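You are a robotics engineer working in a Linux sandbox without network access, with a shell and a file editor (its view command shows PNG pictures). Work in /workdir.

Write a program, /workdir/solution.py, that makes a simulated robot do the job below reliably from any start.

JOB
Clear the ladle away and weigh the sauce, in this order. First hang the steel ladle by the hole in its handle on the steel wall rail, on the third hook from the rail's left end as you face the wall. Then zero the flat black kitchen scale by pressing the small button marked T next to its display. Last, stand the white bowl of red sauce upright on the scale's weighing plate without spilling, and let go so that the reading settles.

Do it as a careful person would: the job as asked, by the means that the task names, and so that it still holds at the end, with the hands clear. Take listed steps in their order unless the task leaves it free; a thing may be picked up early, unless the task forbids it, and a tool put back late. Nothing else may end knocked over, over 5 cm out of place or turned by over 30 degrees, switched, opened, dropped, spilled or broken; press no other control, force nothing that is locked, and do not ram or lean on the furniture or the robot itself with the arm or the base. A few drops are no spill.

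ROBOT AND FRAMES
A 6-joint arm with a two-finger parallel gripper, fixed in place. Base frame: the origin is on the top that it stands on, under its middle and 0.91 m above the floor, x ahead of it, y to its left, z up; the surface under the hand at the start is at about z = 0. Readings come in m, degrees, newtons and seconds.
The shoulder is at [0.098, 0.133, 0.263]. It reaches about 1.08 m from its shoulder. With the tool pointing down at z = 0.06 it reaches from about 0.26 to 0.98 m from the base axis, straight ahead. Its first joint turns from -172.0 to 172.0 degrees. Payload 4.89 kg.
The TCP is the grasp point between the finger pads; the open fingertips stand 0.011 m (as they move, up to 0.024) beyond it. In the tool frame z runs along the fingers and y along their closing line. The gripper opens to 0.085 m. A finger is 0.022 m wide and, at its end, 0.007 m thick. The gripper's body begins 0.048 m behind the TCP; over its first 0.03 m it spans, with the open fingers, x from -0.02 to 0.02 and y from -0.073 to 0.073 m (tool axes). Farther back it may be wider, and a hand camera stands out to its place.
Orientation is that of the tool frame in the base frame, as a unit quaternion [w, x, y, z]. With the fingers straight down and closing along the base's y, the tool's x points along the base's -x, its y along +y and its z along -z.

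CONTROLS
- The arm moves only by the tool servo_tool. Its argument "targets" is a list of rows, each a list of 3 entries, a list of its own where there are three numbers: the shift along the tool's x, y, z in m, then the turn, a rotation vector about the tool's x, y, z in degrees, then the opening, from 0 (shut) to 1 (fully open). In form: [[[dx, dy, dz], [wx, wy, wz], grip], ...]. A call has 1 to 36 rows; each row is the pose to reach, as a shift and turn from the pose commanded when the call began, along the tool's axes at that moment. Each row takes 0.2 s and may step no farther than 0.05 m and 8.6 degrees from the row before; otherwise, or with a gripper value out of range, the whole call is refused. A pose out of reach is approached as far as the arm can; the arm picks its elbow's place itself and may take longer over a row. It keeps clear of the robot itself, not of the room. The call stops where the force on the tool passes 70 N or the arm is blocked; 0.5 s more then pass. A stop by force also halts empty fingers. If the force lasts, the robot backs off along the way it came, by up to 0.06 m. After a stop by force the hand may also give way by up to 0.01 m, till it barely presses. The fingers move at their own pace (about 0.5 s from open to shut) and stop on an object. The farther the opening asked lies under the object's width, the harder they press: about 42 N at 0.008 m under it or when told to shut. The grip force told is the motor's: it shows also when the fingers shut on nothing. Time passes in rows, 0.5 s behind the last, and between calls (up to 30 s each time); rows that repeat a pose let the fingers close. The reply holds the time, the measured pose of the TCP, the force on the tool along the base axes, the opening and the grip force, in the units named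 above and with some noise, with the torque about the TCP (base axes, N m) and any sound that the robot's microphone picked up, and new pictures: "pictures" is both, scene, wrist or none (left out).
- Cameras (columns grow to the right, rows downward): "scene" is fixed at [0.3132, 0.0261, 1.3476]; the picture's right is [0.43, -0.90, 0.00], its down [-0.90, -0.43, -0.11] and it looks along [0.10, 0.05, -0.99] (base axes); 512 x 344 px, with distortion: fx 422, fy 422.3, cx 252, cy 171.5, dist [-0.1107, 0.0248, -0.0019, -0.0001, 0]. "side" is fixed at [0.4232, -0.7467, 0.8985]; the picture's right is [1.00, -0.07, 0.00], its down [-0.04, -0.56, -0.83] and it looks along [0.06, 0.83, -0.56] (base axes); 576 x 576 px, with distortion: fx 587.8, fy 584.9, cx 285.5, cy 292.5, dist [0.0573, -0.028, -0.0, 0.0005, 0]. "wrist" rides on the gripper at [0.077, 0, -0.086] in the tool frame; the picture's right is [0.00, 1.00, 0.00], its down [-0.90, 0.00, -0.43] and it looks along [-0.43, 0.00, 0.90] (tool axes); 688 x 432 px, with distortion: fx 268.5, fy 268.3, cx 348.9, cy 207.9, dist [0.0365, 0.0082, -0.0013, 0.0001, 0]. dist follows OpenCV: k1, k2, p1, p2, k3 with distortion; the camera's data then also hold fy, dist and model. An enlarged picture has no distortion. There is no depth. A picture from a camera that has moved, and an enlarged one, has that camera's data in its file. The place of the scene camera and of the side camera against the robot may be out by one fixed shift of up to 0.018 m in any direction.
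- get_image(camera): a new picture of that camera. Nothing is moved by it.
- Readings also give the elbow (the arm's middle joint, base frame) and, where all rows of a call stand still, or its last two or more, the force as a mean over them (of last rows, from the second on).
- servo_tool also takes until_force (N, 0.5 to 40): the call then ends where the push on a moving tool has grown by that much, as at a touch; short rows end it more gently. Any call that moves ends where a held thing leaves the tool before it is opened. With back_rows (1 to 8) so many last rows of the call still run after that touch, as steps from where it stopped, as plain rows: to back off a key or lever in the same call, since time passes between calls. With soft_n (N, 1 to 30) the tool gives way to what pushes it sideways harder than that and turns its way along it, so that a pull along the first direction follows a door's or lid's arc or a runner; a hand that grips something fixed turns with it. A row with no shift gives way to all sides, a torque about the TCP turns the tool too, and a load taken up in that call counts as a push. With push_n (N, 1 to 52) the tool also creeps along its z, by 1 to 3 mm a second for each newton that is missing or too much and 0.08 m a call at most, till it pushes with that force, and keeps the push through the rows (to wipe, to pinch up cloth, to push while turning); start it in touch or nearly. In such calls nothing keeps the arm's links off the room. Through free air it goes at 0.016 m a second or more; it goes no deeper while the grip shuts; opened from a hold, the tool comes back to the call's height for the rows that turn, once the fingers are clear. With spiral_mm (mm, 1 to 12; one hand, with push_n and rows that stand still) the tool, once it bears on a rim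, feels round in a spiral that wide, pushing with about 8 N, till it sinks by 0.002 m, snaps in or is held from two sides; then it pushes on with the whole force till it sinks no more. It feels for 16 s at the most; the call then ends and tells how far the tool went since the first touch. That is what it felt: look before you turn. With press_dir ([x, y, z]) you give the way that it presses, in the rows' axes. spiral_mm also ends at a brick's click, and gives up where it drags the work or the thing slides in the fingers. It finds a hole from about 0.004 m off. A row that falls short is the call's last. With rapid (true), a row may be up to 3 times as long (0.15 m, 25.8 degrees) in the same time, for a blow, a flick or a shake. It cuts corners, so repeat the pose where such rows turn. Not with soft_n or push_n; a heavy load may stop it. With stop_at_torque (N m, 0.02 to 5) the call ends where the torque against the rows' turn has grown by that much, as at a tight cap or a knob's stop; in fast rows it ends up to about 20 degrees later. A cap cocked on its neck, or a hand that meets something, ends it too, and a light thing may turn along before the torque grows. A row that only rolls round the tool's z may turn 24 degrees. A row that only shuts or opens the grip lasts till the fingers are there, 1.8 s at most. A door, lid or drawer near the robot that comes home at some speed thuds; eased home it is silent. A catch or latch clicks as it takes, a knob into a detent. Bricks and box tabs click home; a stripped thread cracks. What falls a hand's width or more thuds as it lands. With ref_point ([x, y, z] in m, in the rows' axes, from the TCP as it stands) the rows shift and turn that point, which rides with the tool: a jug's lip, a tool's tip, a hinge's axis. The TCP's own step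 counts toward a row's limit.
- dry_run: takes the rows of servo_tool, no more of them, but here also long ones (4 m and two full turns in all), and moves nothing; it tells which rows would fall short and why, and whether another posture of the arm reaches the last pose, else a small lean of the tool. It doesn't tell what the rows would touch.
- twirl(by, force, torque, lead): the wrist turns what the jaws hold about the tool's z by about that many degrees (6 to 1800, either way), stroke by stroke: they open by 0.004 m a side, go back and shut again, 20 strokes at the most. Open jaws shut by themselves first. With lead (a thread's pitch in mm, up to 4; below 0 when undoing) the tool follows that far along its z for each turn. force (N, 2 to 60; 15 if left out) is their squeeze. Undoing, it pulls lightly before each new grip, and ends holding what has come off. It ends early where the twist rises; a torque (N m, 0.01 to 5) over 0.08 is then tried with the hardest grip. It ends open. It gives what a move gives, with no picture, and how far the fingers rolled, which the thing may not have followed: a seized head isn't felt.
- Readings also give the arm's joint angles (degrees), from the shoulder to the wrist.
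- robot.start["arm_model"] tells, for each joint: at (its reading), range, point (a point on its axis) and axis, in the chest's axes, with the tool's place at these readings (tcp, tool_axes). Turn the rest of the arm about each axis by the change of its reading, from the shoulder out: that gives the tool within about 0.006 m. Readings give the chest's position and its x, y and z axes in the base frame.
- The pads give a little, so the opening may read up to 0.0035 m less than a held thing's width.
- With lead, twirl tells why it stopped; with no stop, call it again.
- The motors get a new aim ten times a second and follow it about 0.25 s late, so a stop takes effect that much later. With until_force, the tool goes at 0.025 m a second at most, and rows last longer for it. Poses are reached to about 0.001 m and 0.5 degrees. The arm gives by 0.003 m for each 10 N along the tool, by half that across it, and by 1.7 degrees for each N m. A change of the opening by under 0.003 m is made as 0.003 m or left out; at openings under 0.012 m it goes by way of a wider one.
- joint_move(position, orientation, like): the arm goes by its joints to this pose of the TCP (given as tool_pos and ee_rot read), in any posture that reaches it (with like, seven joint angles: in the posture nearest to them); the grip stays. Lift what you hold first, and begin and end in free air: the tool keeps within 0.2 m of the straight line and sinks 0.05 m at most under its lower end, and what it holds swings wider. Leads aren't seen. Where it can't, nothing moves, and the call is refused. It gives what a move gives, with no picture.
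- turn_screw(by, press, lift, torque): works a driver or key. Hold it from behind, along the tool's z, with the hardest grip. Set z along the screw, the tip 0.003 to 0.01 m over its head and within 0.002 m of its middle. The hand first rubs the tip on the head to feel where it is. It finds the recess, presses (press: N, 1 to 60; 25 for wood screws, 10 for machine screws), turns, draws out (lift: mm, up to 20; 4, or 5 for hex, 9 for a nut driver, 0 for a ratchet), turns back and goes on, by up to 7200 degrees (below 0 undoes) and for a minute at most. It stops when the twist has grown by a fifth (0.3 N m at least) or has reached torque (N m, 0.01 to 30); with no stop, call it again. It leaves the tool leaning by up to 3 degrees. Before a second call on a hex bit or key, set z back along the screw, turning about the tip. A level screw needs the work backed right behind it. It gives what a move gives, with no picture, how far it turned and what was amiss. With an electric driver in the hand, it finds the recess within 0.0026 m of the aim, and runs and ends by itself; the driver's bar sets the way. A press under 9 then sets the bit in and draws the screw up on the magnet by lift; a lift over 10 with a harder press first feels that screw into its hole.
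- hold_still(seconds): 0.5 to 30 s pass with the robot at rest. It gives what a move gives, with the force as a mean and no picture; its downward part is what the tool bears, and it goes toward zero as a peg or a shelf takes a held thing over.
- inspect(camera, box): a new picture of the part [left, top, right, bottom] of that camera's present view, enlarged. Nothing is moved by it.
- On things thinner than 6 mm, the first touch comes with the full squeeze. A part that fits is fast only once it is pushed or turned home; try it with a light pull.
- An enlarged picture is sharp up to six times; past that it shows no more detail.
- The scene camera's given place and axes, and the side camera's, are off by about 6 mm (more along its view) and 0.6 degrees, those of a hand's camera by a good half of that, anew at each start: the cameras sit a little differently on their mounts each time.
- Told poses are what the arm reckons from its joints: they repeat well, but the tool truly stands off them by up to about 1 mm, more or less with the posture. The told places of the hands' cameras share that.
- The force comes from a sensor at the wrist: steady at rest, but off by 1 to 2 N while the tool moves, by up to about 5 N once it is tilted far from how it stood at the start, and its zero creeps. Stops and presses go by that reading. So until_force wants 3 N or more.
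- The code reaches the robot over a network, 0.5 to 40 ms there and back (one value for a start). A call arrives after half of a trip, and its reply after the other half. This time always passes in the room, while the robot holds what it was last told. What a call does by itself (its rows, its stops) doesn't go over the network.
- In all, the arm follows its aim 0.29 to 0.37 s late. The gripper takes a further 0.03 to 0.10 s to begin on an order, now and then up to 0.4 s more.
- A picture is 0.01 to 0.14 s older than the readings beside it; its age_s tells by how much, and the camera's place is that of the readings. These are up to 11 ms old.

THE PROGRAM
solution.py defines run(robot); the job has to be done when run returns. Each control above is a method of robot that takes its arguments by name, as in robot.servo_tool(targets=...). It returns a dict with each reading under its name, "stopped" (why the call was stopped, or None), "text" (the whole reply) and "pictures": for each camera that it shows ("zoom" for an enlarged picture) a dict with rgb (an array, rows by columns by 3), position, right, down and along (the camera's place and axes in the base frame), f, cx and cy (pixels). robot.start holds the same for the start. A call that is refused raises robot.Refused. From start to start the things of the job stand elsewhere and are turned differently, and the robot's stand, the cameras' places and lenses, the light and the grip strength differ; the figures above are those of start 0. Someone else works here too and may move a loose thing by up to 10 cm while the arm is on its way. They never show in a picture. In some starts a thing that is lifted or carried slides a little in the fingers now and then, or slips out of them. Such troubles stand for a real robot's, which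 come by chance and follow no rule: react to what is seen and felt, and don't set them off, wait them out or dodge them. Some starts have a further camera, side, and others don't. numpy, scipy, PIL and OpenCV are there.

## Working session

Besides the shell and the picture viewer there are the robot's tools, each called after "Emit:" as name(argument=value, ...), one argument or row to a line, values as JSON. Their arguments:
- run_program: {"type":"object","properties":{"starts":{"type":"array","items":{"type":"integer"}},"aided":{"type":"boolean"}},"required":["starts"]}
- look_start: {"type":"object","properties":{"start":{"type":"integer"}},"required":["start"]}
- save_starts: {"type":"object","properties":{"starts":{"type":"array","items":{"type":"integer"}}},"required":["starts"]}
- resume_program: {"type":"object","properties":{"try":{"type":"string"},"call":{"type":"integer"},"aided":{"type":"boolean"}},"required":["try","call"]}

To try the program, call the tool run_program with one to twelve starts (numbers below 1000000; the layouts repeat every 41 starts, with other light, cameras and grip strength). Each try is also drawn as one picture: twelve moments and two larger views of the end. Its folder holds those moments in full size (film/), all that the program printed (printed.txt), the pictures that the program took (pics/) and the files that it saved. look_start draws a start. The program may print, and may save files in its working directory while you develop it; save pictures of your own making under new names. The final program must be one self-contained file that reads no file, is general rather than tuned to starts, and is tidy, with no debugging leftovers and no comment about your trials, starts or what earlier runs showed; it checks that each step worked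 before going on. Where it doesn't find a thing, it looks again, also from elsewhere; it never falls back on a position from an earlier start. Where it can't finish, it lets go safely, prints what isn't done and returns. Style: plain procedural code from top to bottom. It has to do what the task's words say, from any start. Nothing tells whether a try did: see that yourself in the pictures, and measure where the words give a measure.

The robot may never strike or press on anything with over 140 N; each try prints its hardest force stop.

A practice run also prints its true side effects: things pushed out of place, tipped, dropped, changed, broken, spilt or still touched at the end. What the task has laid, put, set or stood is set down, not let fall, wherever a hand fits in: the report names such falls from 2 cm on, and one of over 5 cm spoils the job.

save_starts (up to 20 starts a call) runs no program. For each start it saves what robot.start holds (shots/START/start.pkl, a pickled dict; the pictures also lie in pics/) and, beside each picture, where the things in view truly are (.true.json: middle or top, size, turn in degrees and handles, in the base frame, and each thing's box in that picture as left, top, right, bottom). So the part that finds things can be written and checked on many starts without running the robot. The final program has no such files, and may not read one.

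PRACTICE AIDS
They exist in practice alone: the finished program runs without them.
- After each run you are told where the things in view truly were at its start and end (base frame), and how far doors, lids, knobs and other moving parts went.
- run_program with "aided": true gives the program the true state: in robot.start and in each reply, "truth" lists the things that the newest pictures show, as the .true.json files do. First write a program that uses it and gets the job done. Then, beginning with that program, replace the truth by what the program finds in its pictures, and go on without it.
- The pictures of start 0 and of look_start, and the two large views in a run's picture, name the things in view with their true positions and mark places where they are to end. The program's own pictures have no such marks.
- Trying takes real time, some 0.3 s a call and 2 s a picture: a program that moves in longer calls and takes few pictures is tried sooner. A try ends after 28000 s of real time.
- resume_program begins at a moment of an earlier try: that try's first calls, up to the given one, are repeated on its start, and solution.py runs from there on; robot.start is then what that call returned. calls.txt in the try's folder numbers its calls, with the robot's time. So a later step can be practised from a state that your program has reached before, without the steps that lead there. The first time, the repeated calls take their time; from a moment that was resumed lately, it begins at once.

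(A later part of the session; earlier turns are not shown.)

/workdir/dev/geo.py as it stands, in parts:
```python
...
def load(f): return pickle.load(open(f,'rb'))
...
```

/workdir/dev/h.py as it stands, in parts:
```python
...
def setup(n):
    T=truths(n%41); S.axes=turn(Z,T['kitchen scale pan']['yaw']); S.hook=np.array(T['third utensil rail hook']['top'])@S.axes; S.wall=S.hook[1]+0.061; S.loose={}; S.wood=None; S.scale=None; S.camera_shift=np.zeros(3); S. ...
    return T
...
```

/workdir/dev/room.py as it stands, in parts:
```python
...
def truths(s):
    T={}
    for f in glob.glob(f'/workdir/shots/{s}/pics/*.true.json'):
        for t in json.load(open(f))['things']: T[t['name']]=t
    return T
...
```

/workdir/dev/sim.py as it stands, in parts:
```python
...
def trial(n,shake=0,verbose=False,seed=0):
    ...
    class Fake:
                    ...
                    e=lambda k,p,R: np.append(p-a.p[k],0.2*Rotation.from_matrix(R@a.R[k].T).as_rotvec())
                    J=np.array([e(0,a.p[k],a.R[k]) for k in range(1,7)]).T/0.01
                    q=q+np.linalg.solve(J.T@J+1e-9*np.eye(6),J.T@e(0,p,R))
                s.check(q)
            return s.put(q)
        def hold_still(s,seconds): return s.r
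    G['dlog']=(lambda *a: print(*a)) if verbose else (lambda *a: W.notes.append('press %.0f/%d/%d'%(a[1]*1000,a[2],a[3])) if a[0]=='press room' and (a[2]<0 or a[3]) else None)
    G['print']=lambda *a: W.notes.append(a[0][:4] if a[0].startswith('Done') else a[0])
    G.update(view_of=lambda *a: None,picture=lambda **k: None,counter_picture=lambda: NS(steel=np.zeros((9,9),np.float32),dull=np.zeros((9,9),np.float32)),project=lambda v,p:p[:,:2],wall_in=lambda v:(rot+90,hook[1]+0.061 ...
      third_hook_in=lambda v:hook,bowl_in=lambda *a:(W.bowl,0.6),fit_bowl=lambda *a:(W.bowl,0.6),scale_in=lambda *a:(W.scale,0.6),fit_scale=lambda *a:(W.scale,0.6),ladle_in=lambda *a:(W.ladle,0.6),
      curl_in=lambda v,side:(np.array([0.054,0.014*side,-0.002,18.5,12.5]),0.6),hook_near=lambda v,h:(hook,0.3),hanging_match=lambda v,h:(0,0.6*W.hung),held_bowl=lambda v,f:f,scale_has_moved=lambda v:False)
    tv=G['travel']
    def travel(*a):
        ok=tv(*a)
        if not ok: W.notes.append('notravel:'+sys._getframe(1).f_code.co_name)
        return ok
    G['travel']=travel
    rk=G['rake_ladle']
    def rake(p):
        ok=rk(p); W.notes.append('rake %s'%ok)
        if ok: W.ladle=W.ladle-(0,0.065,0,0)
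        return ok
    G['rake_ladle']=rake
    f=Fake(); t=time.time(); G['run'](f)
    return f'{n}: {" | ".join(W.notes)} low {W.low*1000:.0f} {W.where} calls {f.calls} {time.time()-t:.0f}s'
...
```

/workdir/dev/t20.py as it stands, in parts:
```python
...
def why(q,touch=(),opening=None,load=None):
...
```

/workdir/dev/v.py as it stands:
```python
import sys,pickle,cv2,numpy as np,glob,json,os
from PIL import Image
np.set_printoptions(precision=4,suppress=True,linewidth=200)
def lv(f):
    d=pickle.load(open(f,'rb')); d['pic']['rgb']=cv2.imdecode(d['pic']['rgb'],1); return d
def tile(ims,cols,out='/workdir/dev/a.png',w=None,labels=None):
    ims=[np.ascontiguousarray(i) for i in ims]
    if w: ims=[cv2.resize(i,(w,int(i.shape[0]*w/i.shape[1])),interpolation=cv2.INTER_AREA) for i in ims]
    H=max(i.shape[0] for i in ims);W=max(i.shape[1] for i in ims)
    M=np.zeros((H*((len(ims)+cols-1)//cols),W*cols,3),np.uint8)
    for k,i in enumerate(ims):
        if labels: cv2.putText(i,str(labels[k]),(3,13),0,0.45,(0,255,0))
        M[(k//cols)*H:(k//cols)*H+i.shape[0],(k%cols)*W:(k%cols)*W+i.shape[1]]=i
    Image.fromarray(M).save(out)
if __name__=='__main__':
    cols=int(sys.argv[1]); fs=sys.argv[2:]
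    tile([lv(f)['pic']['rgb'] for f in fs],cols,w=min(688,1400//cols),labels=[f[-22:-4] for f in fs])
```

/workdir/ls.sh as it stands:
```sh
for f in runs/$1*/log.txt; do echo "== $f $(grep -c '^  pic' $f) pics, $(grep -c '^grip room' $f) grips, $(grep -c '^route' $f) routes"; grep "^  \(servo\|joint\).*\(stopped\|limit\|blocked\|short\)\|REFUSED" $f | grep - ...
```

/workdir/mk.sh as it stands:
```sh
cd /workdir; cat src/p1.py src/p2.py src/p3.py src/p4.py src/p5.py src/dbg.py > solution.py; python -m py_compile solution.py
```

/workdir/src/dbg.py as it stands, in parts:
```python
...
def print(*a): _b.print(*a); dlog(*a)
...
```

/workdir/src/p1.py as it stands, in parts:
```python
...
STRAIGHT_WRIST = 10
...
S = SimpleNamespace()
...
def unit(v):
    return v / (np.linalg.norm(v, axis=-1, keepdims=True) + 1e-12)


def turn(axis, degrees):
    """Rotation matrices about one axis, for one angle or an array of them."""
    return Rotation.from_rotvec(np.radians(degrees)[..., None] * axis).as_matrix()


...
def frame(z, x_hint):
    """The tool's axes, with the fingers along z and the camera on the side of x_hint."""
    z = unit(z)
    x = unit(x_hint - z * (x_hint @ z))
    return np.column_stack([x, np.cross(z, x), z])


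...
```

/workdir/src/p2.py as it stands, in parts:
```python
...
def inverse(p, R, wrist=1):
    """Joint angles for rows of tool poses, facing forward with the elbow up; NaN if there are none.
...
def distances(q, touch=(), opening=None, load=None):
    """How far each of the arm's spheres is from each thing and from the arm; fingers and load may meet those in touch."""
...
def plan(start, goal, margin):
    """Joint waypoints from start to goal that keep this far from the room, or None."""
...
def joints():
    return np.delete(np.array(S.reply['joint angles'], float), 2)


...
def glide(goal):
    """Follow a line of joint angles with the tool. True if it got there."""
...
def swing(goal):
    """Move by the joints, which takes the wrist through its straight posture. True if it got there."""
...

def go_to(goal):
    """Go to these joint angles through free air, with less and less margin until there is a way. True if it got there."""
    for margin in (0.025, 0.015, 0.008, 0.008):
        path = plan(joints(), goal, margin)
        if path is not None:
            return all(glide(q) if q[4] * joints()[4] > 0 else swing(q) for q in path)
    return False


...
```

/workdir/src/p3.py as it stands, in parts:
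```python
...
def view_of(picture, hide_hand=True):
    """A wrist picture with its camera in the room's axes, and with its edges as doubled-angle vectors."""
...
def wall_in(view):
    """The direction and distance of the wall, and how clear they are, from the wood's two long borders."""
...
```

Emit:
run_program(
  starts=[9,22,26,28,72,34,36,66],
  aided=true,
)

```text
start 9: the program ran to its end; ended at 326 s after 153 calls; force stops 0; side effects: none; picture: runs/032_start9/film.png
truly, at the start (base frame, m): sauce ladle middle [0.426, 0.146, 0.03], turned -139.0 degrees; third utensil rail hook top [0.4, 0.289, 0.515], turned 0.0 degrees; kitchen scale tare button middle [0.868, -0.186, 0.019], slid to -0.0 (shut 0.0, open 0.002); small bowl middle [0.571, -0.067, 0.034], turned 166.0 degrees; kitchen scale pan top [0.813, -0.082, 0.018], turned 0.0 degrees; left wall cupboard door middle [0.65, 0.027, 0.969], turned to 0.0 degrees (shut 0.0, open 108.0)
truly, at the end (base frame, m): sauce ladle middle [0.41, 0.293, 0.42], turned 142.0 degrees; third utensil rail hook top [0.4, 0.289, 0.515], turned 0.0 degrees; kitchen scale tare button middle [0.868, -0.186, 0.019], slid to -0.0 (shut 0.0, open 0.002); small bowl middle [0.818, -0.087, 0.052], turned -173.0 degrees; kitchen scale pan top [0.813, -0.082, 0.018], turned 0.0 degrees; kitchen scale middle [0.813, -0.1, 0.009], turned 0.0 degrees; blender speed dial middle [0.8, 0.115, 0.085], turned to 0.0 degrees (shut 0.0, open 120.0); blender jug middle [0.825, 0.208, 0.253], turned 0.0 degrees; blender drive middle [0.8, 0.208, 0.147], turned to -0.0 degrees (shut 0.0, open 180.0); blender lid middle [0.8, 0.208, 0.362], turned 0.0 degrees; blender middle [0.8, 0.208, 0.075],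 turned 0.0 degrees; stand mixer beater middle [1.11, -0.002, 0.131], turned to 0.0 degrees (shut 0.0, open 180.0); mixer bowl middle [1.128, -0.002, 0.116], turned 0.0 degrees; stand mixer head middle [1.11, 0.079, 0.286], turned to 0.0 degrees (shut 0.0, open 50.0); kitchen unit cupboard drawer middle [0.937, -0.025, -0.132], slid to 0.0 (shut 0.0, open 0.475); stand mixer middle [1.11, 0.068, 0.112], turned 0.0 degrees
truly, parts that move: kitchen scale tare button slides from 0 (shut) to 2 (open) mm: -0 at the start, -0 to 1.6 on the way, -0 at the end; left wall cupboard door turns from 0 (shut) to 108 (open) degrees: 0 at the start, 0 to 0 on the way, 0 at the end; blender drive turns from 0 (shut) to 180 (open) degrees: -0 at the start, -0 to -0 on the way, -0 at the end; blender speed dial turns from 0 (shut) to 120 (open) degrees: 0 at the start, 0 to 0 on the way, 0 at the end; top kitchen unit drawer slides from 0 (shut) to 475 (open) mm: 0 at the start, 0 to 0 on the way, 0 at the end; second kitchen unit drawer slides from 0 (shut) to 475 (open) mm: 0 at the start, 0 to 0 on the way, 0 at the end; spray bottle trigger turns from 0 (shut) to 20 (open) degrees: -0 at the start, -0 to -0 on the way, -0 at the end; stand mixer beater turns from 0 (shut) to 180 (open) degrees: 0 at the start, 0 to 0 on the way, 0 at the end
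Done: the ladle hangs on the third hook, the scale was zeroed, and the bowl stands on it.

start 22: the program ran to its end; ended at 1 s after 1 calls; force stops 0; side effects: none; picture: runs/032_start22/film.png
truly, at the start (base frame, m): sauce ladle middle [0.551, 0.026, 0.03], turned 22.0 degrees; third utensil rail hook top [0.4, 0.289, 0.515], turned 0.0 degrees; kitchen scale tare button middle [0.854, -0.186, 0.019], slid to -0.0 (shut 0.0, open 0.002); small bowl middle [0.476, -0.173, 0.034], turned -87.0 degrees; kitchen scale pan top [0.799, -0.082, 0.018], turned 0.0 degrees; left wall cupboard door middle [0.65, 0.027, 0.969], turned to 0.0 degrees (shut 0.0, open 108.0)
truly, at the end (base frame, m): sauce ladle middle [0.551, 0.026, 0.03], turned 22.0 degrees; third utensil rail hook top [0.4, 0.289, 0.515], turned 0.0 degrees; kitchen scale tare button middle [0.854, -0.186, 0.019], slid to -0.0 (shut 0.0, open 0.002); small bowl middle [0.476, -0.173, 0.034], turned -87.0 degrees; kitchen scale pan top [0.799, -0.082, 0.018], turned 0.0 degrees; left wall cupboard door middle [0.65, 0.027, 0.969], turned to 0.0 degrees (shut 0.0, open 108.0)
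truly, parts that move: kitchen scale tare button slides from 0 (shut) to 2 (open) mm: -0 at the start, -0 to -0 on the way, -0 at the end; left wall cupboard door turns from 0 (shut) to 108 (open) degrees: 0 at the start, 0 to 0 on the way, 0 at the end
Not done: hanging the ladle, zeroing the scale, weighing the bowl (the third hook was not found).

start 26: the program ran to its end; ended at 191 s after 89 calls; force stops 0; side effects: none; picture: runs/032_start26/film.png
truly, at the start (base frame, m): sauce ladle middle [0.364, 0.128, 0.03], turned -64.0 degrees; third utensil rail hook top [0.35, 0.289, 0.515], turned 0.0 degrees; kitchen scale tare button middle [0.755, -0.135, 0.019], slid to -0.0 (shut 0.0, open 0.002); small bowl middle [0.431, -0.088, 0.034], turned 84.0 degrees; kitchen scale pan top [0.7, -0.031, 0.018], turned 0.0 degrees
truly, at the end (base frame, m): sauce ladle middle [0.359, 0.292, 0.42], turned 148.0 degrees; third utensil rail hook top [0.35, 0.289, 0.515], turned 0.0 degrees; kitchen scale tare button middle [0.755, -0.135, 0.019], slid to -0.0 (shut 0.0, open 0.002); small bowl middle [0.702, -0.033, 0.052], turned 112.0 degrees; kitchen scale pan top [0.7, -0.031, 0.018], turned 0.0 degrees; blender speed dial middle [0.75, 0.115, 0.085], turned to 0.0 degrees (shut 0.0, open 120.0); kitchen scale middle [0.7, -0.049, 0.009], turned 0.0 degrees; blender jug middle [0.775, 0.208, 0.253], turned 0.0 degrees; blender drive middle [0.75, 0.208, 0.147], turned to -0.0 degrees (shut 0.0, open 180.0); blender lid middle [0.75, 0.208, 0.362], turned 0.0 degrees; blender middle [0.75, 0.208, 0.075], turned 0.0 degrees; stand mixer beater middle [1.06, -0.002, 0.131], turned to 0.0 degrees (shut 0.0, open 180.0); stand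 mixer head middle [1.06, 0.079, 0.286], turned to 0.0 degrees (shut 0.0, open 50.0); mixer bowl middle [1.078, -0.002, 0.116], turned 0.0 degrees; stand mixer middle [1.06, 0.068, 0.112], turned 0.0 degrees
truly, parts that move: kitchen scale tare button slides from 0 (shut) to 2 (open) mm: -0 at the start, -0 to 1.6 on the way, -0 at the end; top kitchen unit drawer slides from 0 (shut) to 475 (open) mm: 0 at the start, 0 to 0 on the way, 0 at the end; blender drive turns from 0 (shut) to 180 (open) degrees: -0 at the start, -0 to -0 on the way, -0 at the end; blender speed dial turns from 0 (shut) to 120 (open) degrees: 0 at the start, 0 to 0 on the way, 0 at the end; second kitchen unit drawer slides from 0 (shut) to 475 (open) mm: 0 at the start, 0 to 0 on the way, 0 at the end; stand mixer beater turns from 0 (shut) to 180 (open) degrees: 0 at the start, 0 to 0 on the way, 0 at the end; stand mixer head turns from 0 (shut) to 50 (open) degrees: 0 at the start, 0 to 0 on the way, 0 at the end; left wall cupboard door turns from 0 (shut) to 108 (open) degrees: 0 at the start, 0 to 0 on the way, 0 at the end
Done: the ladle hangs on the third hook, the scale was zeroed, and the bowl stands on it.

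start 28: the program ran to its end; ended at 184 s after 88 calls; force stops 0; side effects: none; picture: runs/032_start28/film.png
truly, at the start (base frame, m): sauce ladle middle [0.326, 0.063, 0.03], turned -42.0 degrees; third utensil rail hook top [0.35, 0.289, 0.515], turned 0.0 degrees; kitchen scale tare button middle [0.804, -0.186, 0.019], slid to -0.0 (shut 0.0, open 0.002); small bowl middle [0.358, -0.202, 0.034], turned 162.0 degrees; kitchen scale pan top [0.749, -0.082, 0.018], turned 0.0 degrees
truly, at the end (base frame, m): sauce ladle middle [0.359, 0.292, 0.42], turned 146.0 degrees; third utensil rail hook top [0.35, 0.289, 0.515], turned 0.0 degrees; kitchen scale tare button middle [0.804, -0.186, 0.019], slid to -0.0 (shut 0.0, open 0.002); small bowl middle [0.746, -0.079, 0.052], turned -174.0 degrees; kitchen scale pan top [0.749, -0.082, 0.018], turned 0.0 degrees; kitchen scale middle [0.749, -0.1, 0.009], turned 0.0 degrees; blender speed dial middle [0.75, 0.115, 0.085], turned to 0.0 degrees (shut 0.0, open 120.0); blender jug middle [0.775, 0.208, 0.253], turned 0.0 degrees; blender drive middle [0.75, 0.208, 0.147], turned to -0.0 degrees (shut 0.0, open 180.0); blender lid middle [0.75, 0.208, 0.362], turned 0.0 degrees; blender middle [0.75, 0.208, 0.075], turned 0.0 degrees; stand mixer beater middle [1.06, -0.002, 0.131], turned to 0.0 degrees (shut 0.0, open 180.0); mixer bowl middle [1.078, -0.002, 0.116], turned 0.0 degrees; stand mixer head middle [1.06, 0.079, 0.286], turned to 0.0 degrees (shut 0.0, open 50.0); kitchen unit cupboard drawer middle [0.887, -0.025, -0.132], slid to 0.0 (shut 0.0, open 0.475); stand mixer middle [1.06, 0.068, 0.112], turned 0.0 degrees
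truly, parts that move: kitchen scale tare button slides from 0 (shut) to 2 (open) mm: -0 at the start, -0 to 2 on the way, -0 at the end; wall cupboard light button slides from 0 (shut) to 2 (open) mm: -0 at the start, -0 to -0 on the way, -0 at the end; top kitchen unit drawer slides from 0 (shut) to 475 (open) mm: 0 at the start, 0 to 0 on the way, 0 at the end; spray bottle trigger turns from 0 (shut) to 20 (open) degrees: -0 at the start, -0 to -0 on the way, -0 at the end; blender speed dial turns from 0 (shut) to 120 (open) degrees: 0 at the start, 0 to 0 on the way, 0 at the end; blender drive turns from 0 (shut) to 180 (open) degrees: -0 at the start, -0 to -0 on the way, -0 at the end; second kitchen unit drawer slides from 0 (shut) to 475 (open) mm: 0 at the start, 0 to 0 on the way, 0 at the end; stand mixer beater turns from 0 (shut) to 180 (open) degrees: 0 at the start, 0 to 0 on the way, 0 at the end
Done: the ladle hangs on the third hook, the scale was zeroed, and the bowl stands on it.

start 72: the program ran to its end; ended at 177 s after 87 calls; force stops 0; side effects: none; picture: runs/032_start72/film.png
truly, at the start (base frame, m): sauce ladle middle [0.531, 0.318, 0.03], turned 27.0 degrees; third utensil rail hook top [0.35, 0.339, 0.515], turned 0.0 degrees; kitchen scale tare button middle [0.755, -0.078, 0.019], slid to -0.0 (shut 0.0, open 0.002); small bowl middle [0.461, -0.068, 0.034], turned -57.0 degrees; kitchen scale pan top [0.7, 0.026, 0.018], turned 0.0 degrees; blender lid middle [0.75, 0.258, 0.362], turned 0.0 degrees
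truly, at the end (base frame, m): sauce ladle middle [0.341, 0.346, 0.42], turned 39.0 degrees; third utensil rail hook top [0.35, 0.339, 0.515], turned 0.0 degrees; kitchen scale tare button middle [0.755, -0.078, 0.019], slid to -0.0 (shut 0.0, open 0.002); small bowl middle [0.703, 0.027, 0.052], turned -71.0 degrees; kitchen scale pan top [0.7, 0.026, 0.018], turned 0.0 degrees; blender speed dial middle [0.75, 0.165, 0.085], turned to 0.0 degrees (shut 0.0, open 120.0); blender jug middle [0.775, 0.258, 0.253], turned 0.0 degrees; kitchen scale middle [0.7, 0.008, 0.009], turned 0.0 degrees; blender drive middle [0.75, 0.258, 0.147], turned to -0.0 degrees (shut 0.0, open 180.0); blender lid middle [0.75, 0.258, 0.362], turned 0.0 degrees; blender middle [0.75, 0.258, 0.075], turned 0.0 degrees; stand mixer head middle [1.06, 0.129, 0.286], turned to 0.0 degrees (shut 0.0, open 50.0); stand mixer beater middle [1.06, 0.048, 0.131], turned to 0.0 degrees (shut 0.0, open 180.0); mixer bowl middle [1.078, 0.048, 0.116], turned 0.0 degrees; kitchen unit cupboard drawer middle [0.887, 0.025, -0.132], slid to 0.0 (shut 0.0, open 0.475); stand mixer middle [1.06, 0.118, 0.112], turned 0.0 degrees
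truly, parts that move: kitchen scale tare button slides from 0 (shut) to 2 (open) mm: -0 at the start, -0 to 2 on the way, -0 at the end; left wall cupboard door turns from 0 (shut) to 108 (open) degrees: 0 at the start, 0 to 0 on the way, 0 at the end; spray bottle trigger turns from 0 (shut) to 20 (open) degrees: -0 at the start, -0 to -0 on the way, -0 at the end; blender drive turns from 0 (shut) to 180 (open) degrees: -0 at the start, -0 to -0 on the way, -0 at the end; blender speed dial turns from 0 (shut) to 120 (open) degrees: 0 at the start, 0 to 0 on the way, 0 at the end; top kitchen unit drawer slides from 0 (shut) to 475 (open) mm: 0 at the start, 0 to 0 on the way, 0 at the end; second kitchen unit drawer slides from 0 (shut) to 475 (open) mm: 0 at the start, 0 to 0 on the way, 0 at the end; stand mixer beater turns from 0 (shut) to 180 (open) degrees: 0 at the start, 0 to 0 on the way, 0 at the end
Done: the ladle hangs on the third hook, the scale was zeroed, and the bowl stands on it.

start 34: the program ran to its end; ended at 216 s after 99 calls; force stops 0; side effects: none; picture: runs/032_start34/film.png
truly, at the start (base frame, m): sauce ladle middle [0.549, 0.269, 0.03], turned 81.0 degrees; third utensil rail hook top [0.35, 0.339, 0.515], turned 0.0 degrees; kitchen scale tare button middle [0.831, -0.136, 0.019], slid to -0.0 (shut 0.0, open 0.002); small bowl middle [0.401, -0.08, 0.034], turned -138.0 degrees; kitchen scale pan top [0.776, -0.032, 0.018], turned 0.0 degrees
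truly, at the end (base frame, m): sauce ladle middle [0.339, 0.343, 0.42], turned 29.0 degrees; third utensil rail hook top [0.35, 0.339, 0.515], turned 0.0 degrees; kitchen scale tare button middle [0.831, -0.136, 0.019], slid to -0.0 (shut 0.0, open 0.002); small bowl middle [0.774, -0.031, 0.052], turned -87.0 degrees; kitchen scale pan top [0.776, -0.032, 0.018], turned 0.0 degrees; blender speed dial middle [0.75, 0.165, 0.085], turned to 0.0 degrees (shut 0.0, open 120.0); kitchen scale middle [0.776, -0.05, 0.009], turned 0.0 degrees; blender jug middle [0.775, 0.258, 0.253], turned 0.0 degrees; blender drive middle [0.75, 0.258, 0.147], turned to -0.0 degrees (shut 0.0, open 180.0); blender lid middle [0.75, 0.258, 0.362], turned 0.0 degrees; blender middle [0.75, 0.258, 0.075], turned 0.0 degrees; stand mixer beater middle [1.06, 0.048, 0.131], turned to 0.0 degrees (shut 0.0, open 180.0); mixer bowl middle [1.078, 0.048, 0.116], turned 0.0 degrees; stand mixer head middle [1.06, 0.129, 0.286], turned to 0.0 degrees (shut 0.0, open 50.0); kitchen unit cupboard drawer middle [0.887, 0.025, -0.132], slid to 0.0 (shut 0.0, open 0.475); stand mixer middle [1.06, 0.118, 0.112], turned 0.0 degrees
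truly, parts that move: kitchen scale tare button slides from 0 (shut) to 2 (open) mm: -0 at the start, -0 to 1.7 on the way, -0 at the end; left wall cupboard door turns from 0 (shut) to 108 (open) degrees: 0 at the start, 0 to 0 on the way, 0 at the end; spray bottle trigger turns from 0 (shut) to 20 (open) degrees: -0 at the start, -0 to -0 on the way, -0 at the end; blender drive turns from 0 (shut) to 180 (open) degrees: -0 at the start, -0 to -0 on the way, -0 at the end; blender speed dial turns from 0 (shut) to 120 (open) degrees: 0 at the start, 0 to 0 on the way, 0 at the end; top kitchen unit drawer slides from 0 (shut) to 475 (open) mm: 0 at the start, 0 to 0 on the way, 0 at the end; kitchen unit cupboard drawer slides from 0 (shut) to 475 (open) mm: 0 at the start, 0 to 0 on the way, 0 at the end; stand mixer beater turns from 0 (shut) to 180 (open) degrees: 0 at the start, 0 to 0 on the way, 0 at the end
Done: the ladle hangs on the third hook, the scale was zeroed, and the bowl stands on it.

start 36: the program ran to its end; ended at 192 s after 90 calls; force stops 0; side effects: none; picture: runs/032_start36/film.png
truly, at the start (base frame, m): sauce ladle middle [0.528, 0.076, 0.03], turned 167.0 degrees; third utensil rail hook top [0.4, 0.289, 0.515], turned 0.0 degrees; kitchen scale tare button middle [0.836, -0.186, 0.019], slid to -0.0 (shut 0.0, open 0.002); small bowl middle [0.559, -0.103, 0.034], turned 7.0 degrees; kitchen scale pan top [0.781, -0.082, 0.018], turned 0.0 degrees; left wall cupboard door middle [0.65, 0.027, 0.969], turned to 0.0 degrees (shut 0.0, open 108.0)
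truly, at the end (base frame, m): sauce ladle middle [0.391, 0.295, 0.42], turned 34.0 degrees; third utensil rail hook top [0.4, 0.289, 0.515], turned 0.0 degrees; kitchen scale tare button middle [0.836, -0.186, 0.019], slid to -0.0 (shut 0.0, open 0.002); small bowl middle [0.783, -0.082, 0.052], turned 1.0 degrees; kitchen scale pan top [0.781, -0.082, 0.018], turned 0.0 degrees; kitchen scale middle [0.781, -0.1, 0.009], turned 0.0 degrees; blender speed dial middle [0.8, 0.115, 0.085], turned to 0.0 degrees (shut 0.0, open 120.0); blender jug middle [0.825, 0.208, 0.253], turned 0.0 degrees; blender drive middle [0.8, 0.208, 0.147], turned to -0.0 degrees (shut 0.0, open 180.0); blender middle [0.8, 0.208, 0.075], turned 0.0 degrees; blender lid middle [0.8, 0.208, 0.362], turned 0.0 degrees; stand mixer beater middle [1.11, -0.002, 0.131], turned to 0.0 degrees (shut 0.0, open 180.0); mixer bowl middle [1.128, -0.002, 0.116], turned 0.0 degrees; stand mixer head middle [1.11, 0.079, 0.286], turned to 0.0 degrees (shut 0.0, open 50.0); kitchen unit cupboard drawer middle [0.937, -0.025, -0.132], slid to 0.0 (shut 0.0, open 0.475); stand mixer middle [1.11, 0.068, 0.112], turned 0.0 degrees
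truly, parts that move: kitchen scale tare button slides from 0 (shut) to 2 (open) mm: -0 at the start, -0 to 1.6 on the way, -0 at the end; left wall cupboard door turns from 0 (shut) to 108 (open) degrees: 0 at the start, 0 to 0 on the way, 0 at the end; top kitchen unit drawer slides from 0 (shut) to 475 (open) mm: 0 at the start, 0 to 0 on the way, 0 at the end; blender speed dial turns from 0 (shut) to 120 (open) degrees: 0 at the start, 0 to 0 on the way, 0 at the end; blender drive turns from 0 (shut) to 180 (open) degrees: -0 at the start, -0 to -0 on the way, -0 at the end; kitchen unit cupboard drawer slides from 0 (shut) to 475 (open) mm: 0 at the start, 0 to 0 on the way, 0 at the end; second kitchen unit drawer slides from 0 (shut) to 475 (open) mm: 0 at the start, 0 to 0 on the way, 0 at the end; stand mixer head turns from 0 (shut) to 50 (open) degrees: 0 at the start, 0 to 0 on the way, 0 at the end
Done: the ladle hangs on the third hook, the scale was zeroed, and the bowl stands on it.

start 66: the program ran to its end; ended at 217 s after 105 calls; force stops 0; side effects: none; picture: runs/032_start66/film.png
truly, at the start (base frame, m): sauce ladle middle [0.253, 0.233, 0.03], turned 0.0 degrees; third utensil rail hook top [0.35, 0.289, 0.515], turned 0.0 degrees; kitchen scale tare button middle [0.723, -0.186, 0.019], slid to -0.0 (shut 0.0, open 0.002); small bowl middle [0.317, -0.181, 0.034], turned 0.0 degrees; kitchen scale pan top [0.668, -0.082, 0.018], turned 0.0 degrees; left wall cupboard door middle [0.6, 0.027, 0.969], turned to 0.0 degrees (shut 0.0, open 108.0)
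truly, at the end (base frame, m): sauce ladle middle [0.341, 0.297, 0.42], turned 42.0 degrees; third utensil rail hook top [0.35, 0.289, 0.515], turned 0.0 degrees; kitchen scale tare button middle [0.723, -0.186, 0.019], slid to -0.0 (shut 0.0, open 0.002); small bowl middle [0.67, -0.081, 0.052], turned -33.0 degrees; kitchen scale pan top [0.668, -0.082, 0.018], turned 0.0 degrees; kitchen scale middle [0.668, -0.1, 0.009], turned 0.0 degrees; blender speed dial middle [0.75, 0.115, 0.085], turned to 0.0 degrees (shut 0.0, open 120.0); blender jug middle [0.775, 0.208, 0.253], turned 0.0 degrees; blender lid middle [0.75, 0.208, 0.362], turned 0.0 degrees; blender middle [0.75, 0.208, 0.075], turned 0.0 degrees; stand mixer beater middle [1.06, -0.002, 0.131], turned to 0.0 degrees (shut 0.0, open 180.0); stand mixer head middle [1.06, 0.079, 0.286], turned to 0.0 degrees (shut 0.0, open 50.0); mixer bowl middle [1.078, -0.002, 0.116], turned 0.0 degrees; kitchen unit cupboard drawer middle [0.887, -0.025, -0.132], slid to 0.0 (shut 0.0, open 0.475)
truly, parts that move: kitchen scale tare button slides from 0 (shut) to 2 (open) mm: -0 at the start, -0 to 1.8 on the way, -0 at the end; left wall cupboard door turns from 0 (shut) to 108 (open) degrees: 0 at the start, 0 to 0 on the way, 0 at the end; blender speed dial turns from 0 (shut) to 120 (open) degrees: 0 at the start, 0 to 0 on the way, 0 at the end; blender drive turns from 0 (shut) to 180 (open) degrees: -0 at the start, -0 to -0 on the way, -0 at the end; top kitchen unit drawer slides from 0 (shut) to 475 (open) mm: 0 at the start, 0 to 0 on the way, 0 at the end; spray bottle trigger turns from 0 (shut) to 20 (open) degrees: -0 at the start, -0 to -0 on the way, -0 at the end; second kitchen unit drawer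 slides from 0 (shut) to 475 (open) mm: 0 at the start, 0 to 0 on the way, 0 at the end; stand mixer beater turns from 0 (shut) to 180 (open) degrees: 0 at the start, 0 to 0 on the way, 0 at the end
Done: the ladle hangs on the third hook, the scale was zeroed, and the bowl stands on it.
```

```bash
cd /workdir; sh ls.sh 032; cat runs/032_start22/log.txt; cd dev; cat > t47.py <<'E'
from t20 import *
import h
st=pickle.load(open('/workdir/shots/22/start.pkl','rb'))
S.reply=st; S.axes=np.eye(3); S.camera_shift=np.zeros(3); S.hook=None; S.loose={}; S.load=[]
v=view_of(st['pictures']['wrist']); d,S.wall,c=wall_in(v); print(d,S.wall,c); S.axes=turn(Z,d-90)
print('start',joints(),why(joints()))
for x, back in ((0.34, 0.27), (0.28, 0.27), (0.42, 0.3), (0.34, 0.33), (0.22, 0.3)):
    q=inverse(np.array([x, S.wall - back, 0.485]), frame(Y + 0.08 * Z, Z))[0]; print(x,back,q.round(),why(q),[plan(joints(),q,m) is not None for m in (0.025,0.008)])
tile([st['pictures']['wrist']['rgb'],st['pictures']['scene']['rgb']],2)
E
python t47.py
```

```text
== runs/032_start22/log.txt 0 pics, 0 grips, 0 routes
== runs/032_start26/log.txt 16 pics, 2 grips, 1 routes
== runs/032_start28/log.txt 16 pics, 2 grips, 1 routes
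== runs/032_start34/log.txt 19 pics, 3 grips, 1 routes
== runs/032_start36/log.txt 16 pics, 2 grips, 1 routes
== runs/032_start66/log.txt 18 pics, 2 grips, 1 routes
== runs/032_start72/log.txt 16 pics, 2 grips, 1 routes
== runs/032_start9/log.txt 26 pics, 6 grips, 1 routes
  servo t=80 [0.461 0.175 0.129] [ 12  18   0 118 119 100 151] w 0.0 F [-0.1, -1.1, -0.5] stopped in row 5: the held thing left the tool; the commanded pose is now the me
  servo t=184 [0.392 0.198 0.476] [-27 -14   0 111  34  36  28] w 0.0 F [1.7, -0.1, 0.9] stopped in row 4: the held thing left the tool; the commanded pose is now the mea
  servo t=1 [0.388 0.005 0.616] [-23 -20   0  80  60  90 -23] w 0.0853 F [0.0, 0.0, -0.1]  
Not done: hanging the ladle, zeroing the scale, weighing the bowl (the third hook was not found).
90.0 0.34 20.185261859688126
start [-23.2 -19.5  79.9  60.4  90.  -23.2] -0.043 cupboard/wrist
0.34 0.27 [-56.  -9. 116.  12.  56.  -3.] 0.031 shelf/elbow [False, False]
0.28 0.27 [-67. -17. 122.  10.  67.  -2.] 0.029 self/ [False, False]
0.42 0.3 [-48.   4. 104.  12.  48.  -4.] 0.050 shelf/elbow [False, False]
0.34 0.33 [-61.  -4. 112.  13.  61.  -3.] 0.036 shelf/elbow [False, False]
0.22 0.3 [-83. -21. 125.   9.  83.  -1.] -0.001 self/ [False, False]
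```

View /workdir/dev/a.png

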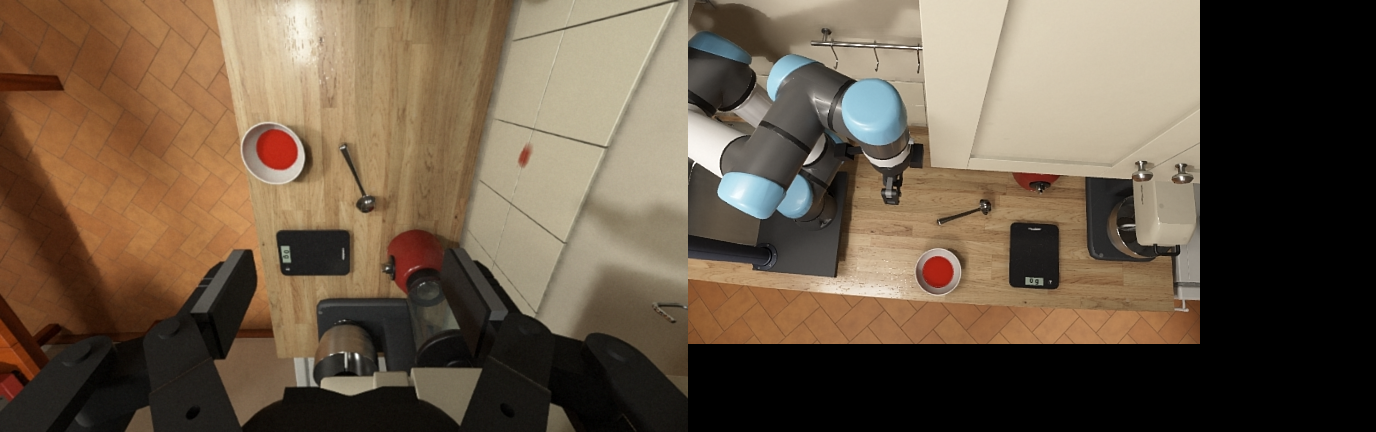

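```bash
cd /workdir; head -1 runs/032_start66/log.txt runs/025_start25/log.txt runs/032_start72/log.txt | grep servo; grep -h -m1 servo runs/*_start31/log.txt; ls shots | wc -l; python - <<'E'
s=open('src/p2.py').read()
s=s.replace('''def go_to(goal):''','''def make_room(margin):
    """Draw the arm back, a little at a time, from whatever is nearer to it than the margin."""
    q, steps = joints(), np.vstack([np.zeros(6), 2 * unit(S.random.normal(size=(200, 6)))])
    for _ in range(15):
        q = q + steps[np.sum(np.minimum(distances(q + steps) - margin, 0) ** 2, 1).argmin()]
    if np.any(q != joints()) and q[4] * np.sign(joints()[4]) > STRAIGHT_WRIST:
        glide(q)


def go_to(goal):''')
s=s.replace('''            return all(glide(q) if q[4] * joints()[4] > 0 else swing(q) for q in path)
''','''            return all(glide(q) if q[4] * joints()[4] > 0 else swing(q) for q in path)
        make_room(margin)
''')
open('src/p2.py','w').write(s)
s=open('dev/sim.py').read()
s=s.replace("wall_in=lambda v:(rot+90,hook[1]+0.061,20)","wall_in=lambda v:(rot+90+float(os.environ.get('DA',0)),hook[1]+0.061+float(os.environ.get('DW',0)),20)")
s=s.replace("    f=Fake(); t=time","    if os.environ.get('HOOK'): G.update(hang_ladle=lambda e:0,zero_scale=lambda:0,weigh_bowl=lambda:0)\n    f=Fake(); t=time")
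open('dev/sim.py','w').write(s)
E
cd dev; for e in "DW=-0.012" "DW=-0.02 DA=1" "DW=0.005 DA=-1"; do echo $e; env $e HOOK=1 OMP_NUM_THREADS=1 python sim.py 0 | cut -c1-200 | grep -v "^[0-9]*: Done low [1-9][0-9] .* [0-9]s"; done
```

```text
  servo t=2 [0.336 0.194 0.665] [ 12 -15   0  68  54  90  12] w 0.0851 F [0.0, 0.2, 0.0]  
  servo t=1 [ 0.571 -0.106  0.532] [-27   3   0  74  77  90 -27] w 0.0852 F [-0.1, 0.0, 0.1]  
  servo t=2 [0.342 0.212 0.533] [ 14 -21   0  94  73  90  14] w 0.0852 F [-0.1, -0.1, 0.2]  
41
DW=-0.012
9: Done low 1 bracket/elbow make_room<find_hook calls 5 13s
13: Done low 8 bracket/elbow find_hook<run calls 3 0s
22: Done low 1 bracket/elbow make_room<find_hook calls 6 11s
29: Done low -3 bracket/elbow find_hook<run calls 3 0s
31: Done low 4 cupboard/hand find_hook<run calls 4 1s
33: notravel:find_hook | notravel:find_hook | notravel:find_hook | notravel:find_hook | notravel:find_hook | Not done: hanging the ladle, zeroing the scale, weighing the bowl (the third hook was not f
DW=-0.02 DA=1
2: Done low 4 bracket/elbow find_hook<run calls 3 0s
9: Done low -6 bracket/elbow make_room<find_hook calls 6 10s
13: Done low 4 bracket/elbow find_hook<run calls 3 0s
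22: Done low -8 bracket/elbow make_room<find_hook calls 6 7s
26: Done low -0 cupboard/hand find_hook<run calls 6 5s
29: Done low -3 bracket/elbow find_hook<run calls 3 0s
31: Done low -4 cupboard/hand find_hook<run calls 4 2s
33: notravel:find_hook | notravel:find_hook | notravel:find_hook | notravel:find_hook | notravel:find_hook | Not done: hanging the ladle, zeroing the scale, weighing the bowl (the third hook was not f
34: Done low 5 cupboard/hand find_hook<run calls 4 3s
DW=0.005 DA=-1
9: Done low 9 cupboard/hand make_room<find_hook calls 6 7s
26: Done low 7 cupboard/hand find_hook<run calls 4 2s
31: Done low 8 cupboard/hand find_hook<run calls 4 1s
33: Done low 9 stand/upper arm face_forward<find_hook calls 17 7sgrep: runs/*_start31/log.txt: No such file or directory
```

Emit:
save_starts(
  starts=[100,101,102,103,104,105,106,107,108,109,110,111,112,113,114,115,116,117,118,119],
)

```text
shots/100: start.pkl, pics/000_scene.true.json, pics/000_wrist.true.json, pics/000_side.true.json
shots/101: start.pkl, pics/000_scene.true.json, pics/000_wrist.true.json, pics/000_side.true.json
shots/102: start.pkl, pics/000_scene.true.json, pics/000_wrist.true.json, pics/000_side.true.json
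shots/103: start.pkl, pics/000_scene.true.json, pics/000_wrist.true.json, pics/000_side.true.json
shots/104: start.pkl, pics/000_scene.true.json, pics/000_wrist.true.json, pics/000_side.true.json
shots/105: start.pkl, pics/000_scene.true.json, pics/000_wrist.true.json, pics/000_side.true.json
shots/106: start.pkl, pics/000_scene.true.json, pics/000_wrist.true.json, pics/000_side.true.json
shots/107: start.pkl, pics/000_scene.true.json, pics/000_wrist.true.json, pics/000_side.true.json
shots/108: start.pkl, pics/000_scene.true.json, pics/000_wrist.true.json, pics/000_side.true.json
shots/109: start.pkl, pics/000_scene.true.json, pics/000_wrist.true.json, pics/000_side.true.json
shots/110: start.pkl, pics/000_scene.true.json, pics/000_wrist.true.json, pics/000_side.true.json
shots/111: start.pkl, pics/000_scene.true.json, pics/000_wrist.true.json, pics/000_side.true.json
shots/112: start.pkl, pics/000_scene.true.json, pics/000_wrist.true.json, pics/000_side.true.json
shots/113: start.pkl, pics/000_scene.true.json, pics/000_wrist.true.json, pics/000_side.true.json
shots/114: start.pkl, pics/000_scene.true.json, pics/000_wrist.true.json, pics/000_side.true.json
shots/115: start.pkl, pics/000_scene.true.json, pics/000_wrist.true.json, pics/000_side.true.json
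shots/116: start.pkl, pics/000_scene.true.json, pics/000_wrist.true.json, pics/000_side.true.json
shots/117: start.pkl, pics/000_scene.true.json, pics/000_wrist.true.json, pics/000_side.true.json
shots/118: start.pkl, pics/000_scene.true.json, pics/000_wrist.true.json, pics/000_side.true.json
shots/119: start.pkl, pics/000_scene.true.json, pics/000_wrist.true.json, pics/000_side.true.json
```

Emit:
save_starts(
  starts=[120,121,122,123,124,125,126,127,128,129,130,131,132,133,134,135,136,137,138,139],
)

```text
shots/120: start.pkl, pics/000_scene.true.json, pics/000_wrist.true.json, pics/000_side.true.json
shots/121: start.pkl, pics/000_scene.true.json, pics/000_wrist.true.json, pics/000_side.true.json
shots/122: start.pkl, pics/000_scene.true.json, pics/000_wrist.true.json, pics/000_side.true.json
shots/123: start.pkl, pics/000_scene.true.json, pics/000_wrist.true.json, pics/000_side.true.json
shots/124: start.pkl, pics/000_scene.true.json, pics/000_wrist.true.json, pics/000_side.true.json
shots/125: start.pkl, pics/000_scene.true.json, pics/000_wrist.true.json, pics/000_side.true.json
shots/126: start.pkl, pics/000_scene.true.json, pics/000_wrist.true.json, pics/000_side.true.json
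shots/127: start.pkl, pics/000_scene.true.json, pics/000_wrist.true.json, pics/000_side.true.json
shots/128: start.pkl, pics/000_scene.true.json, pics/000_wrist.true.json, pics/000_side.true.json
shots/129: start.pkl, pics/000_scene.true.json, pics/000_wrist.true.json, pics/000_side.true.json
shots/130: start.pkl, pics/000_scene.true.json, pics/000_wrist.true.json, pics/000_side.true.json
shots/131: start.pkl, pics/000_scene.true.json, pics/000_wrist.true.json, pics/000_side.true.json
shots/132: start.pkl, pics/000_scene.true.json, pics/000_wrist.true.json, pics/000_side.true.json
shots/133: start.pkl, pics/000_scene.true.json, pics/000_wrist.true.json, pics/000_side.true.json
shots/134: start.pkl, pics/000_scene.true.json, pics/000_wrist.true.json, pics/000_side.true.json
shots/135: start.pkl, pics/000_scene.true.json, pics/000_wrist.true.json, pics/000_side.true.json
shots/136: start.pkl, pics/000_scene.true.json, pics/000_wrist.true.json, pics/000_side.true.json
shots/137: start.pkl, pics/000_scene.true.json, pics/000_wrist.true.json, pics/000_side.true.json
shots/138: start.pkl, pics/000_scene.true.json, pics/000_wrist.true.json, pics/000_side.true.json
shots/139: start.pkl, pics/000_scene.true.json, pics/000_wrist.true.json, pics/000_side.true.json
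```

Emit:
save_starts(
  starts=[140,141,142,143,144,145,146,147,148,149,150,151,152,153,154,155,156,157,158,159],
)

```text
shots/140: start.pkl, pics/000_scene.true.json, pics/000_wrist.true.json, pics/000_side.true.json
shots/141: start.pkl, pics/000_scene.true.json, pics/000_wrist.true.json, pics/000_side.true.json
shots/142: start.pkl, pics/000_scene.true.json, pics/000_wrist.true.json, pics/000_side.true.json
shots/143: start.pkl, pics/000_scene.true.json, pics/000_wrist.true.json, pics/000_side.true.json
shots/144: start.pkl, pics/000_scene.true.json, pics/000_wrist.true.json, pics/000_side.true.json
shots/145: start.pkl, pics/000_scene.true.json, pics/000_wrist.true.json, pics/000_side.true.json
shots/146: start.pkl, pics/000_scene.true.json, pics/000_wrist.true.json, pics/000_side.true.json
shots/147: start.pkl, pics/000_scene.true.json, pics/000_wrist.true.json, pics/000_side.true.json
shots/148: start.pkl, pics/000_scene.true.json, pics/000_wrist.true.json, pics/000_side.true.json
shots/149: start.pkl, pics/000_scene.true.json, pics/000_wrist.true.json, pics/000_side.true.json
shots/150: start.pkl, pics/000_scene.true.json, pics/000_wrist.true.json, pics/000_side.true.json
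shots/151: start.pkl, pics/000_scene.true.json, pics/000_wrist.true.json, pics/000_side.true.json
shots/152: start.pkl, pics/000_scene.true.json, pics/000_wrist.true.json, pics/000_side.true.json
shots/153: start.pkl, pics/000_scene.true.json, pics/000_wrist.true.json, pics/000_side.true.json
shots/154: start.pkl, pics/000_scene.true.json, pics/000_wrist.true.json, pics/000_side.true.json
shots/155: start.pkl, pics/000_scene.true.json, pics/000_wrist.true.json, pics/000_side.true.json
shots/156: start.pkl, pics/000_scene.true.json, pics/000_wrist.true.json, pics/000_side.true.json
shots/157: start.pkl, pics/000_scene.true.json, pics/000_wrist.true.json, pics/000_side.true.json
shots/158: start.pkl, pics/000_scene.true.json, pics/000_wrist.true.json, pics/000_side.true.json
shots/159: start.pkl, pics/000_scene.true.json, pics/000_wrist.true.json, pics/000_side.true.json
```

```bash
cd /workdir/dev; cat > t48.py <<'E'
from t20 import *
import h
for n in sorted(int(os.path.basename(p)) for p in glob.glob('/workdir/shots/*')):
    st=pickle.load(open(f'/workdir/shots/{n}/start.pkl','rb')); T=setup(n); hook=S.hook; A=S.axes; rot=T['kitchen scale pan']['yaw']
    Tn=truths(n); dh=np.abs(np.array(Tn['third utensil rail hook']['top'])-T['third utensil rail hook']['top']).max() if 'third utensil rail hook' in Tn else -1
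    S.reply=st; true=why(joints()); S.axes=np.eye(3); S.hook=None
    v=view_of(st['pictures']['wrist']); d,S.wall,c=wall_in(v); S.axes=turn(Z,d-90)
    w=why(joints())
    odd=float(w.split()[0])<0.0 or abs(d-90-rot)>1 or abs(S.wall-hook[1]-0.055)>0.012 or c<17 or joints()[0]>60 or dh>0.002
    if odd: print(n,n%41,'err %.1f %.3f c %.1f'%(d-90-rot,S.wall-hook[1]-0.055,c),joints().round().astype(int),w,'| true',true,'%.2f'%hook[0], '' if dh<0.002 else dh)
E
python t48.py
```

```text
0 0 err 0.0 0.006 c 21.3 [-16 -14  66  51  90 -16] -0.056 cupboard/hand | true -0.006 cupboard/hand 0.40 
3 3 err 0.0 0.001 c 20.8 [  3 -19  81  62  90   3] -0.028 cupboard/hand | true 0.022 cupboard/hand 0.40 
8 8 err 1.0 0.001 c 21.4 [  3 -19  80  62  90   3] -0.031 cupboard/hand | true 0.022 cupboard/hand 0.40 
9 9 err 0.0 0.006 c 20.0 [-22 -20  82  62  90 -22] -0.042 cupboard/wrist | true -0.009 cupboard/hand 0.40 
11 11 err -0.5 0.011 c 20.5 [  1 -14  66  52  90   1] -0.032 cupboard/hand | true 0.017 cupboard/hand 0.40 
17 17 err 0.0 0.011 c 22.9 [-24 -16  68  53  90 -24] -0.001 cupboard/hand | true 0.039 cupboard/wrist 0.40 
18 18 err 0.0 -0.004 c 22.3 [-18 -12  60  48  90 -18] -0.025 cupboard/wrist | true 0.009 cupboard/hand 0.40 
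20 20 err 0.0 0.001 c 21.4 [  9 -18  78  60  90   9] -0.014 cupboard/hand | true 0.036 cupboard/hand 0.40 
22 22 err 0.0 -0.004 c 20.2 [-23 -20  80  60  90 -23] -0.043 cupboard/wrist | true -0.006 cupboard/hand 0.40 
26 26 err 0.0 0.001 c 22.6 [ 15 -20  85  65  90  15] -0.001 rail/finger | true 0.002 cupboard/hand 0.35 
29 29 err 0.0 0.001 c 22.2 [-34 -19  78  59  90 -34] -0.003 cupboard/hand | true 0.006 bracket/elbow 0.40 
31 31 err 0.0 0.001 c 21.0 [ 14 -21  94  73  90  14] -0.014 cupboard/hand | true -0.014 cupboard/hand 0.35 
33 33 err -0.5 0.006 c 22.1 [165 -69  93  24  90 165] 0.004 rail/forearm | true 0.007 rail/forearm 0.40 
35 35 err 0.0 0.006 c 18.6 [  1 -21  86  65  90   1] -0.033 cupboard/hand | true 0.017 cupboard/hand 0.40 
36 36 err 0.0 0.001 c 20.7 [ -6 -18  75  58  90  -6] -0.047 cupboard/hand | true 0.003 cupboard/hand 0.40 
38 38 err 0.0 0.001 c 22.4 [-13 -20  81  61  90 -14] -0.029 shelf/wrist | true 0.026 shelf/wrist 0.35 
100 18 err -0.5 0.016 c 21.0 [-22 -19  78  59  90 -22] -0.007 cupboard/hand | true 0.029 cupboard/hand 0.40 
102 20 err 0.0 0.001 c 19.8 [ -1 -21  86  65  90  -1] -0.037 cupboard/hand | true 0.013 cupboard/hand 0.40 
104 22 err 0.0 0.001 c 22.2 [-22 -15  68  53  90 -22] -0.045 cupboard/wrist | true -0.009 cupboard/hand 0.40 
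106 24 err 0.0 0.006 c 21.0 [ 32 -18  84  66  90  32] -0.021 rail/finger | true -0.021 rail/finger 0.40 
107 25 err 0.0 0.001 c 21.4 [ 28 -15  72  57  90  28] -0.003 wall/hand | true 0.002 wall/hand 0.35 
108 26 err 0.0 0.001 c 22.5 [ 14 -20  85  65  90  14] -0.002 cupboard/hand | true -0.002 cupboard/hand 0.35 
110 28 err 0.5 0.001 c 20.2 [-31 -11  56  45  90 -31] -0.009 cupboard/hand | true -0.009 cupboard/hand 0.35 
112 30 err 0.0 0.001 c 18.9 [-15 -19  78  59  90 -15] -0.037 cupboard/wrist | true -0.003 cupboard/hand 0.40 
115 33 err 0.0 0.006 c 22.7 [165 -69  93  24  90 165] 0.007 rail/forearm | true 0.007 rail/forearm 0.40 
118 36 err 0.0 0.006 c 22.3 [ -3 -11  58  47  90  -3] -0.041 cupboard/hand | true 0.009 cupboard/hand 0.40 
121 39 err 0.0 0.006 c 21.1 [ -7 -16  70  54  90  -7] -0.047 cupboard/hand | true 0.003 cupboard/hand 0.40 
122 40 err 0.0 0.001 c 22.0 [  5 -23  95  72  90   5] -0.023 cupboard/hand | true 0.027 cupboard/hand 0.40 
124 1 err 0.0 0.001 c 21.3 [ 15 -20  85  65  90  15] -0.001 rail/finger | true 0.004 rail/finger 0.40 
126 3 err -0.5 0.001 c 21.2 [-26 -18  77  59  90 -25] -0.030 cupboard/wrist | true 0.004 cupboard/hand 0.40 
129 6 err 0.0 0.006 c 19.3 [-10 -16  70  54  90 -10] -0.045 cupboard/hand | true -0.000 cupboard/hand 0.40 
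130 7 err 0.0 0.001 c 22.3 [  4 -24  96  72  90   4] -0.022 cupboard/hand | true 0.028 cupboard/hand 0.40 
131 8 err 0.0 -0.004 c 21.3 [ -5 -15  68  53  90  -5] -0.044 cupboard/hand | true 0.006 cupboard/hand 0.40 
132 9 err 0.5 0.001 c 21.1 [ -9 -11  57  46  90  -9] -0.051 cupboard/hand | true -0.001 cupboard/hand 0.40 
135 12 err -0.5 0.001 c 21.4 [  6 -16  71  55  90   6] -0.021 cupboard/hand | true 0.027 cupboard/hand 0.40 
136 13 err 0.5 0.001 c 22.8 [-30 -12  60  48  90 -30] -0.009 cupboard/hand | true 0.025 cupboard/hand 0.40 
137 14 err 0.0 -0.004 c 20.9 [-26 -20  81  61  90 -26] -0.030 cupboard/wrist | true 0.004 cupboard/hand 0.40 
139 16 err 0.5 0.001 c 19.5 [  3 -21  86  65  90   3] -0.029 cupboard/hand | true 0.022 cupboard/hand 0.40 
142 19 err -0.5 0.011 c 18.9 [ -5 -21  86  65  90  -5] -0.044 cupboard/hand | true 0.005 cupboard/hand 0.40 
144 21 err 0.5 -0.004 c 22.4 [-31 -17  73  56  90 -31] -0.008 cupboard/hand | true 0.015 bracket/elbow 0.40 
146 23 err 0.0 -0.004 c 22.8 [ 26 -19  85  66  90  26] -0.009 rail/finger | true 0.001 rail/finger 0.35 
149 26 err 0.5 -0.004 c 19.8 [-29 -33 100  67  90 -29] -0.022 bracket/elbow | true -0.017 bracket/elbow 0.35 
150 27 err 0.5 -0.004 c 21.4 [-38 -35 100  65  90 -38] -0.042 shelf/wrist | true 0.014 shelf/wrist 0.35 
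153 30 err 0.5 0.001 c 20.4 [-18 -18  75  57  90 -18] -0.019 cupboard/wrist | true 0.008 cupboard/hand 0.40 
154 31 err -1.0 0.006 c 20.2 [ 14 -21  94  73  90  14] -0.011 cupboard/hand | true -0.014 cupboard/hand 0.35 
155 32 err 0.0 -0.004 c 21.3 [ -8 -19  79  60  90  -8] -0.029 shelf/wrist | true 0.008 shelf/wrist 0.35 
156 33 err 0.0 0.011 c 22.5 [165 -69  93  25  90 165] 0.011 rail/forearm | true 0.007 rail/forearm 0.40 
157 34 err 0.0 0.001 c 20.5 [-21 -14  90  75  90 -21] -0.007 cupboard/hand | true -0.002 cupboard/hand 0.35 
```

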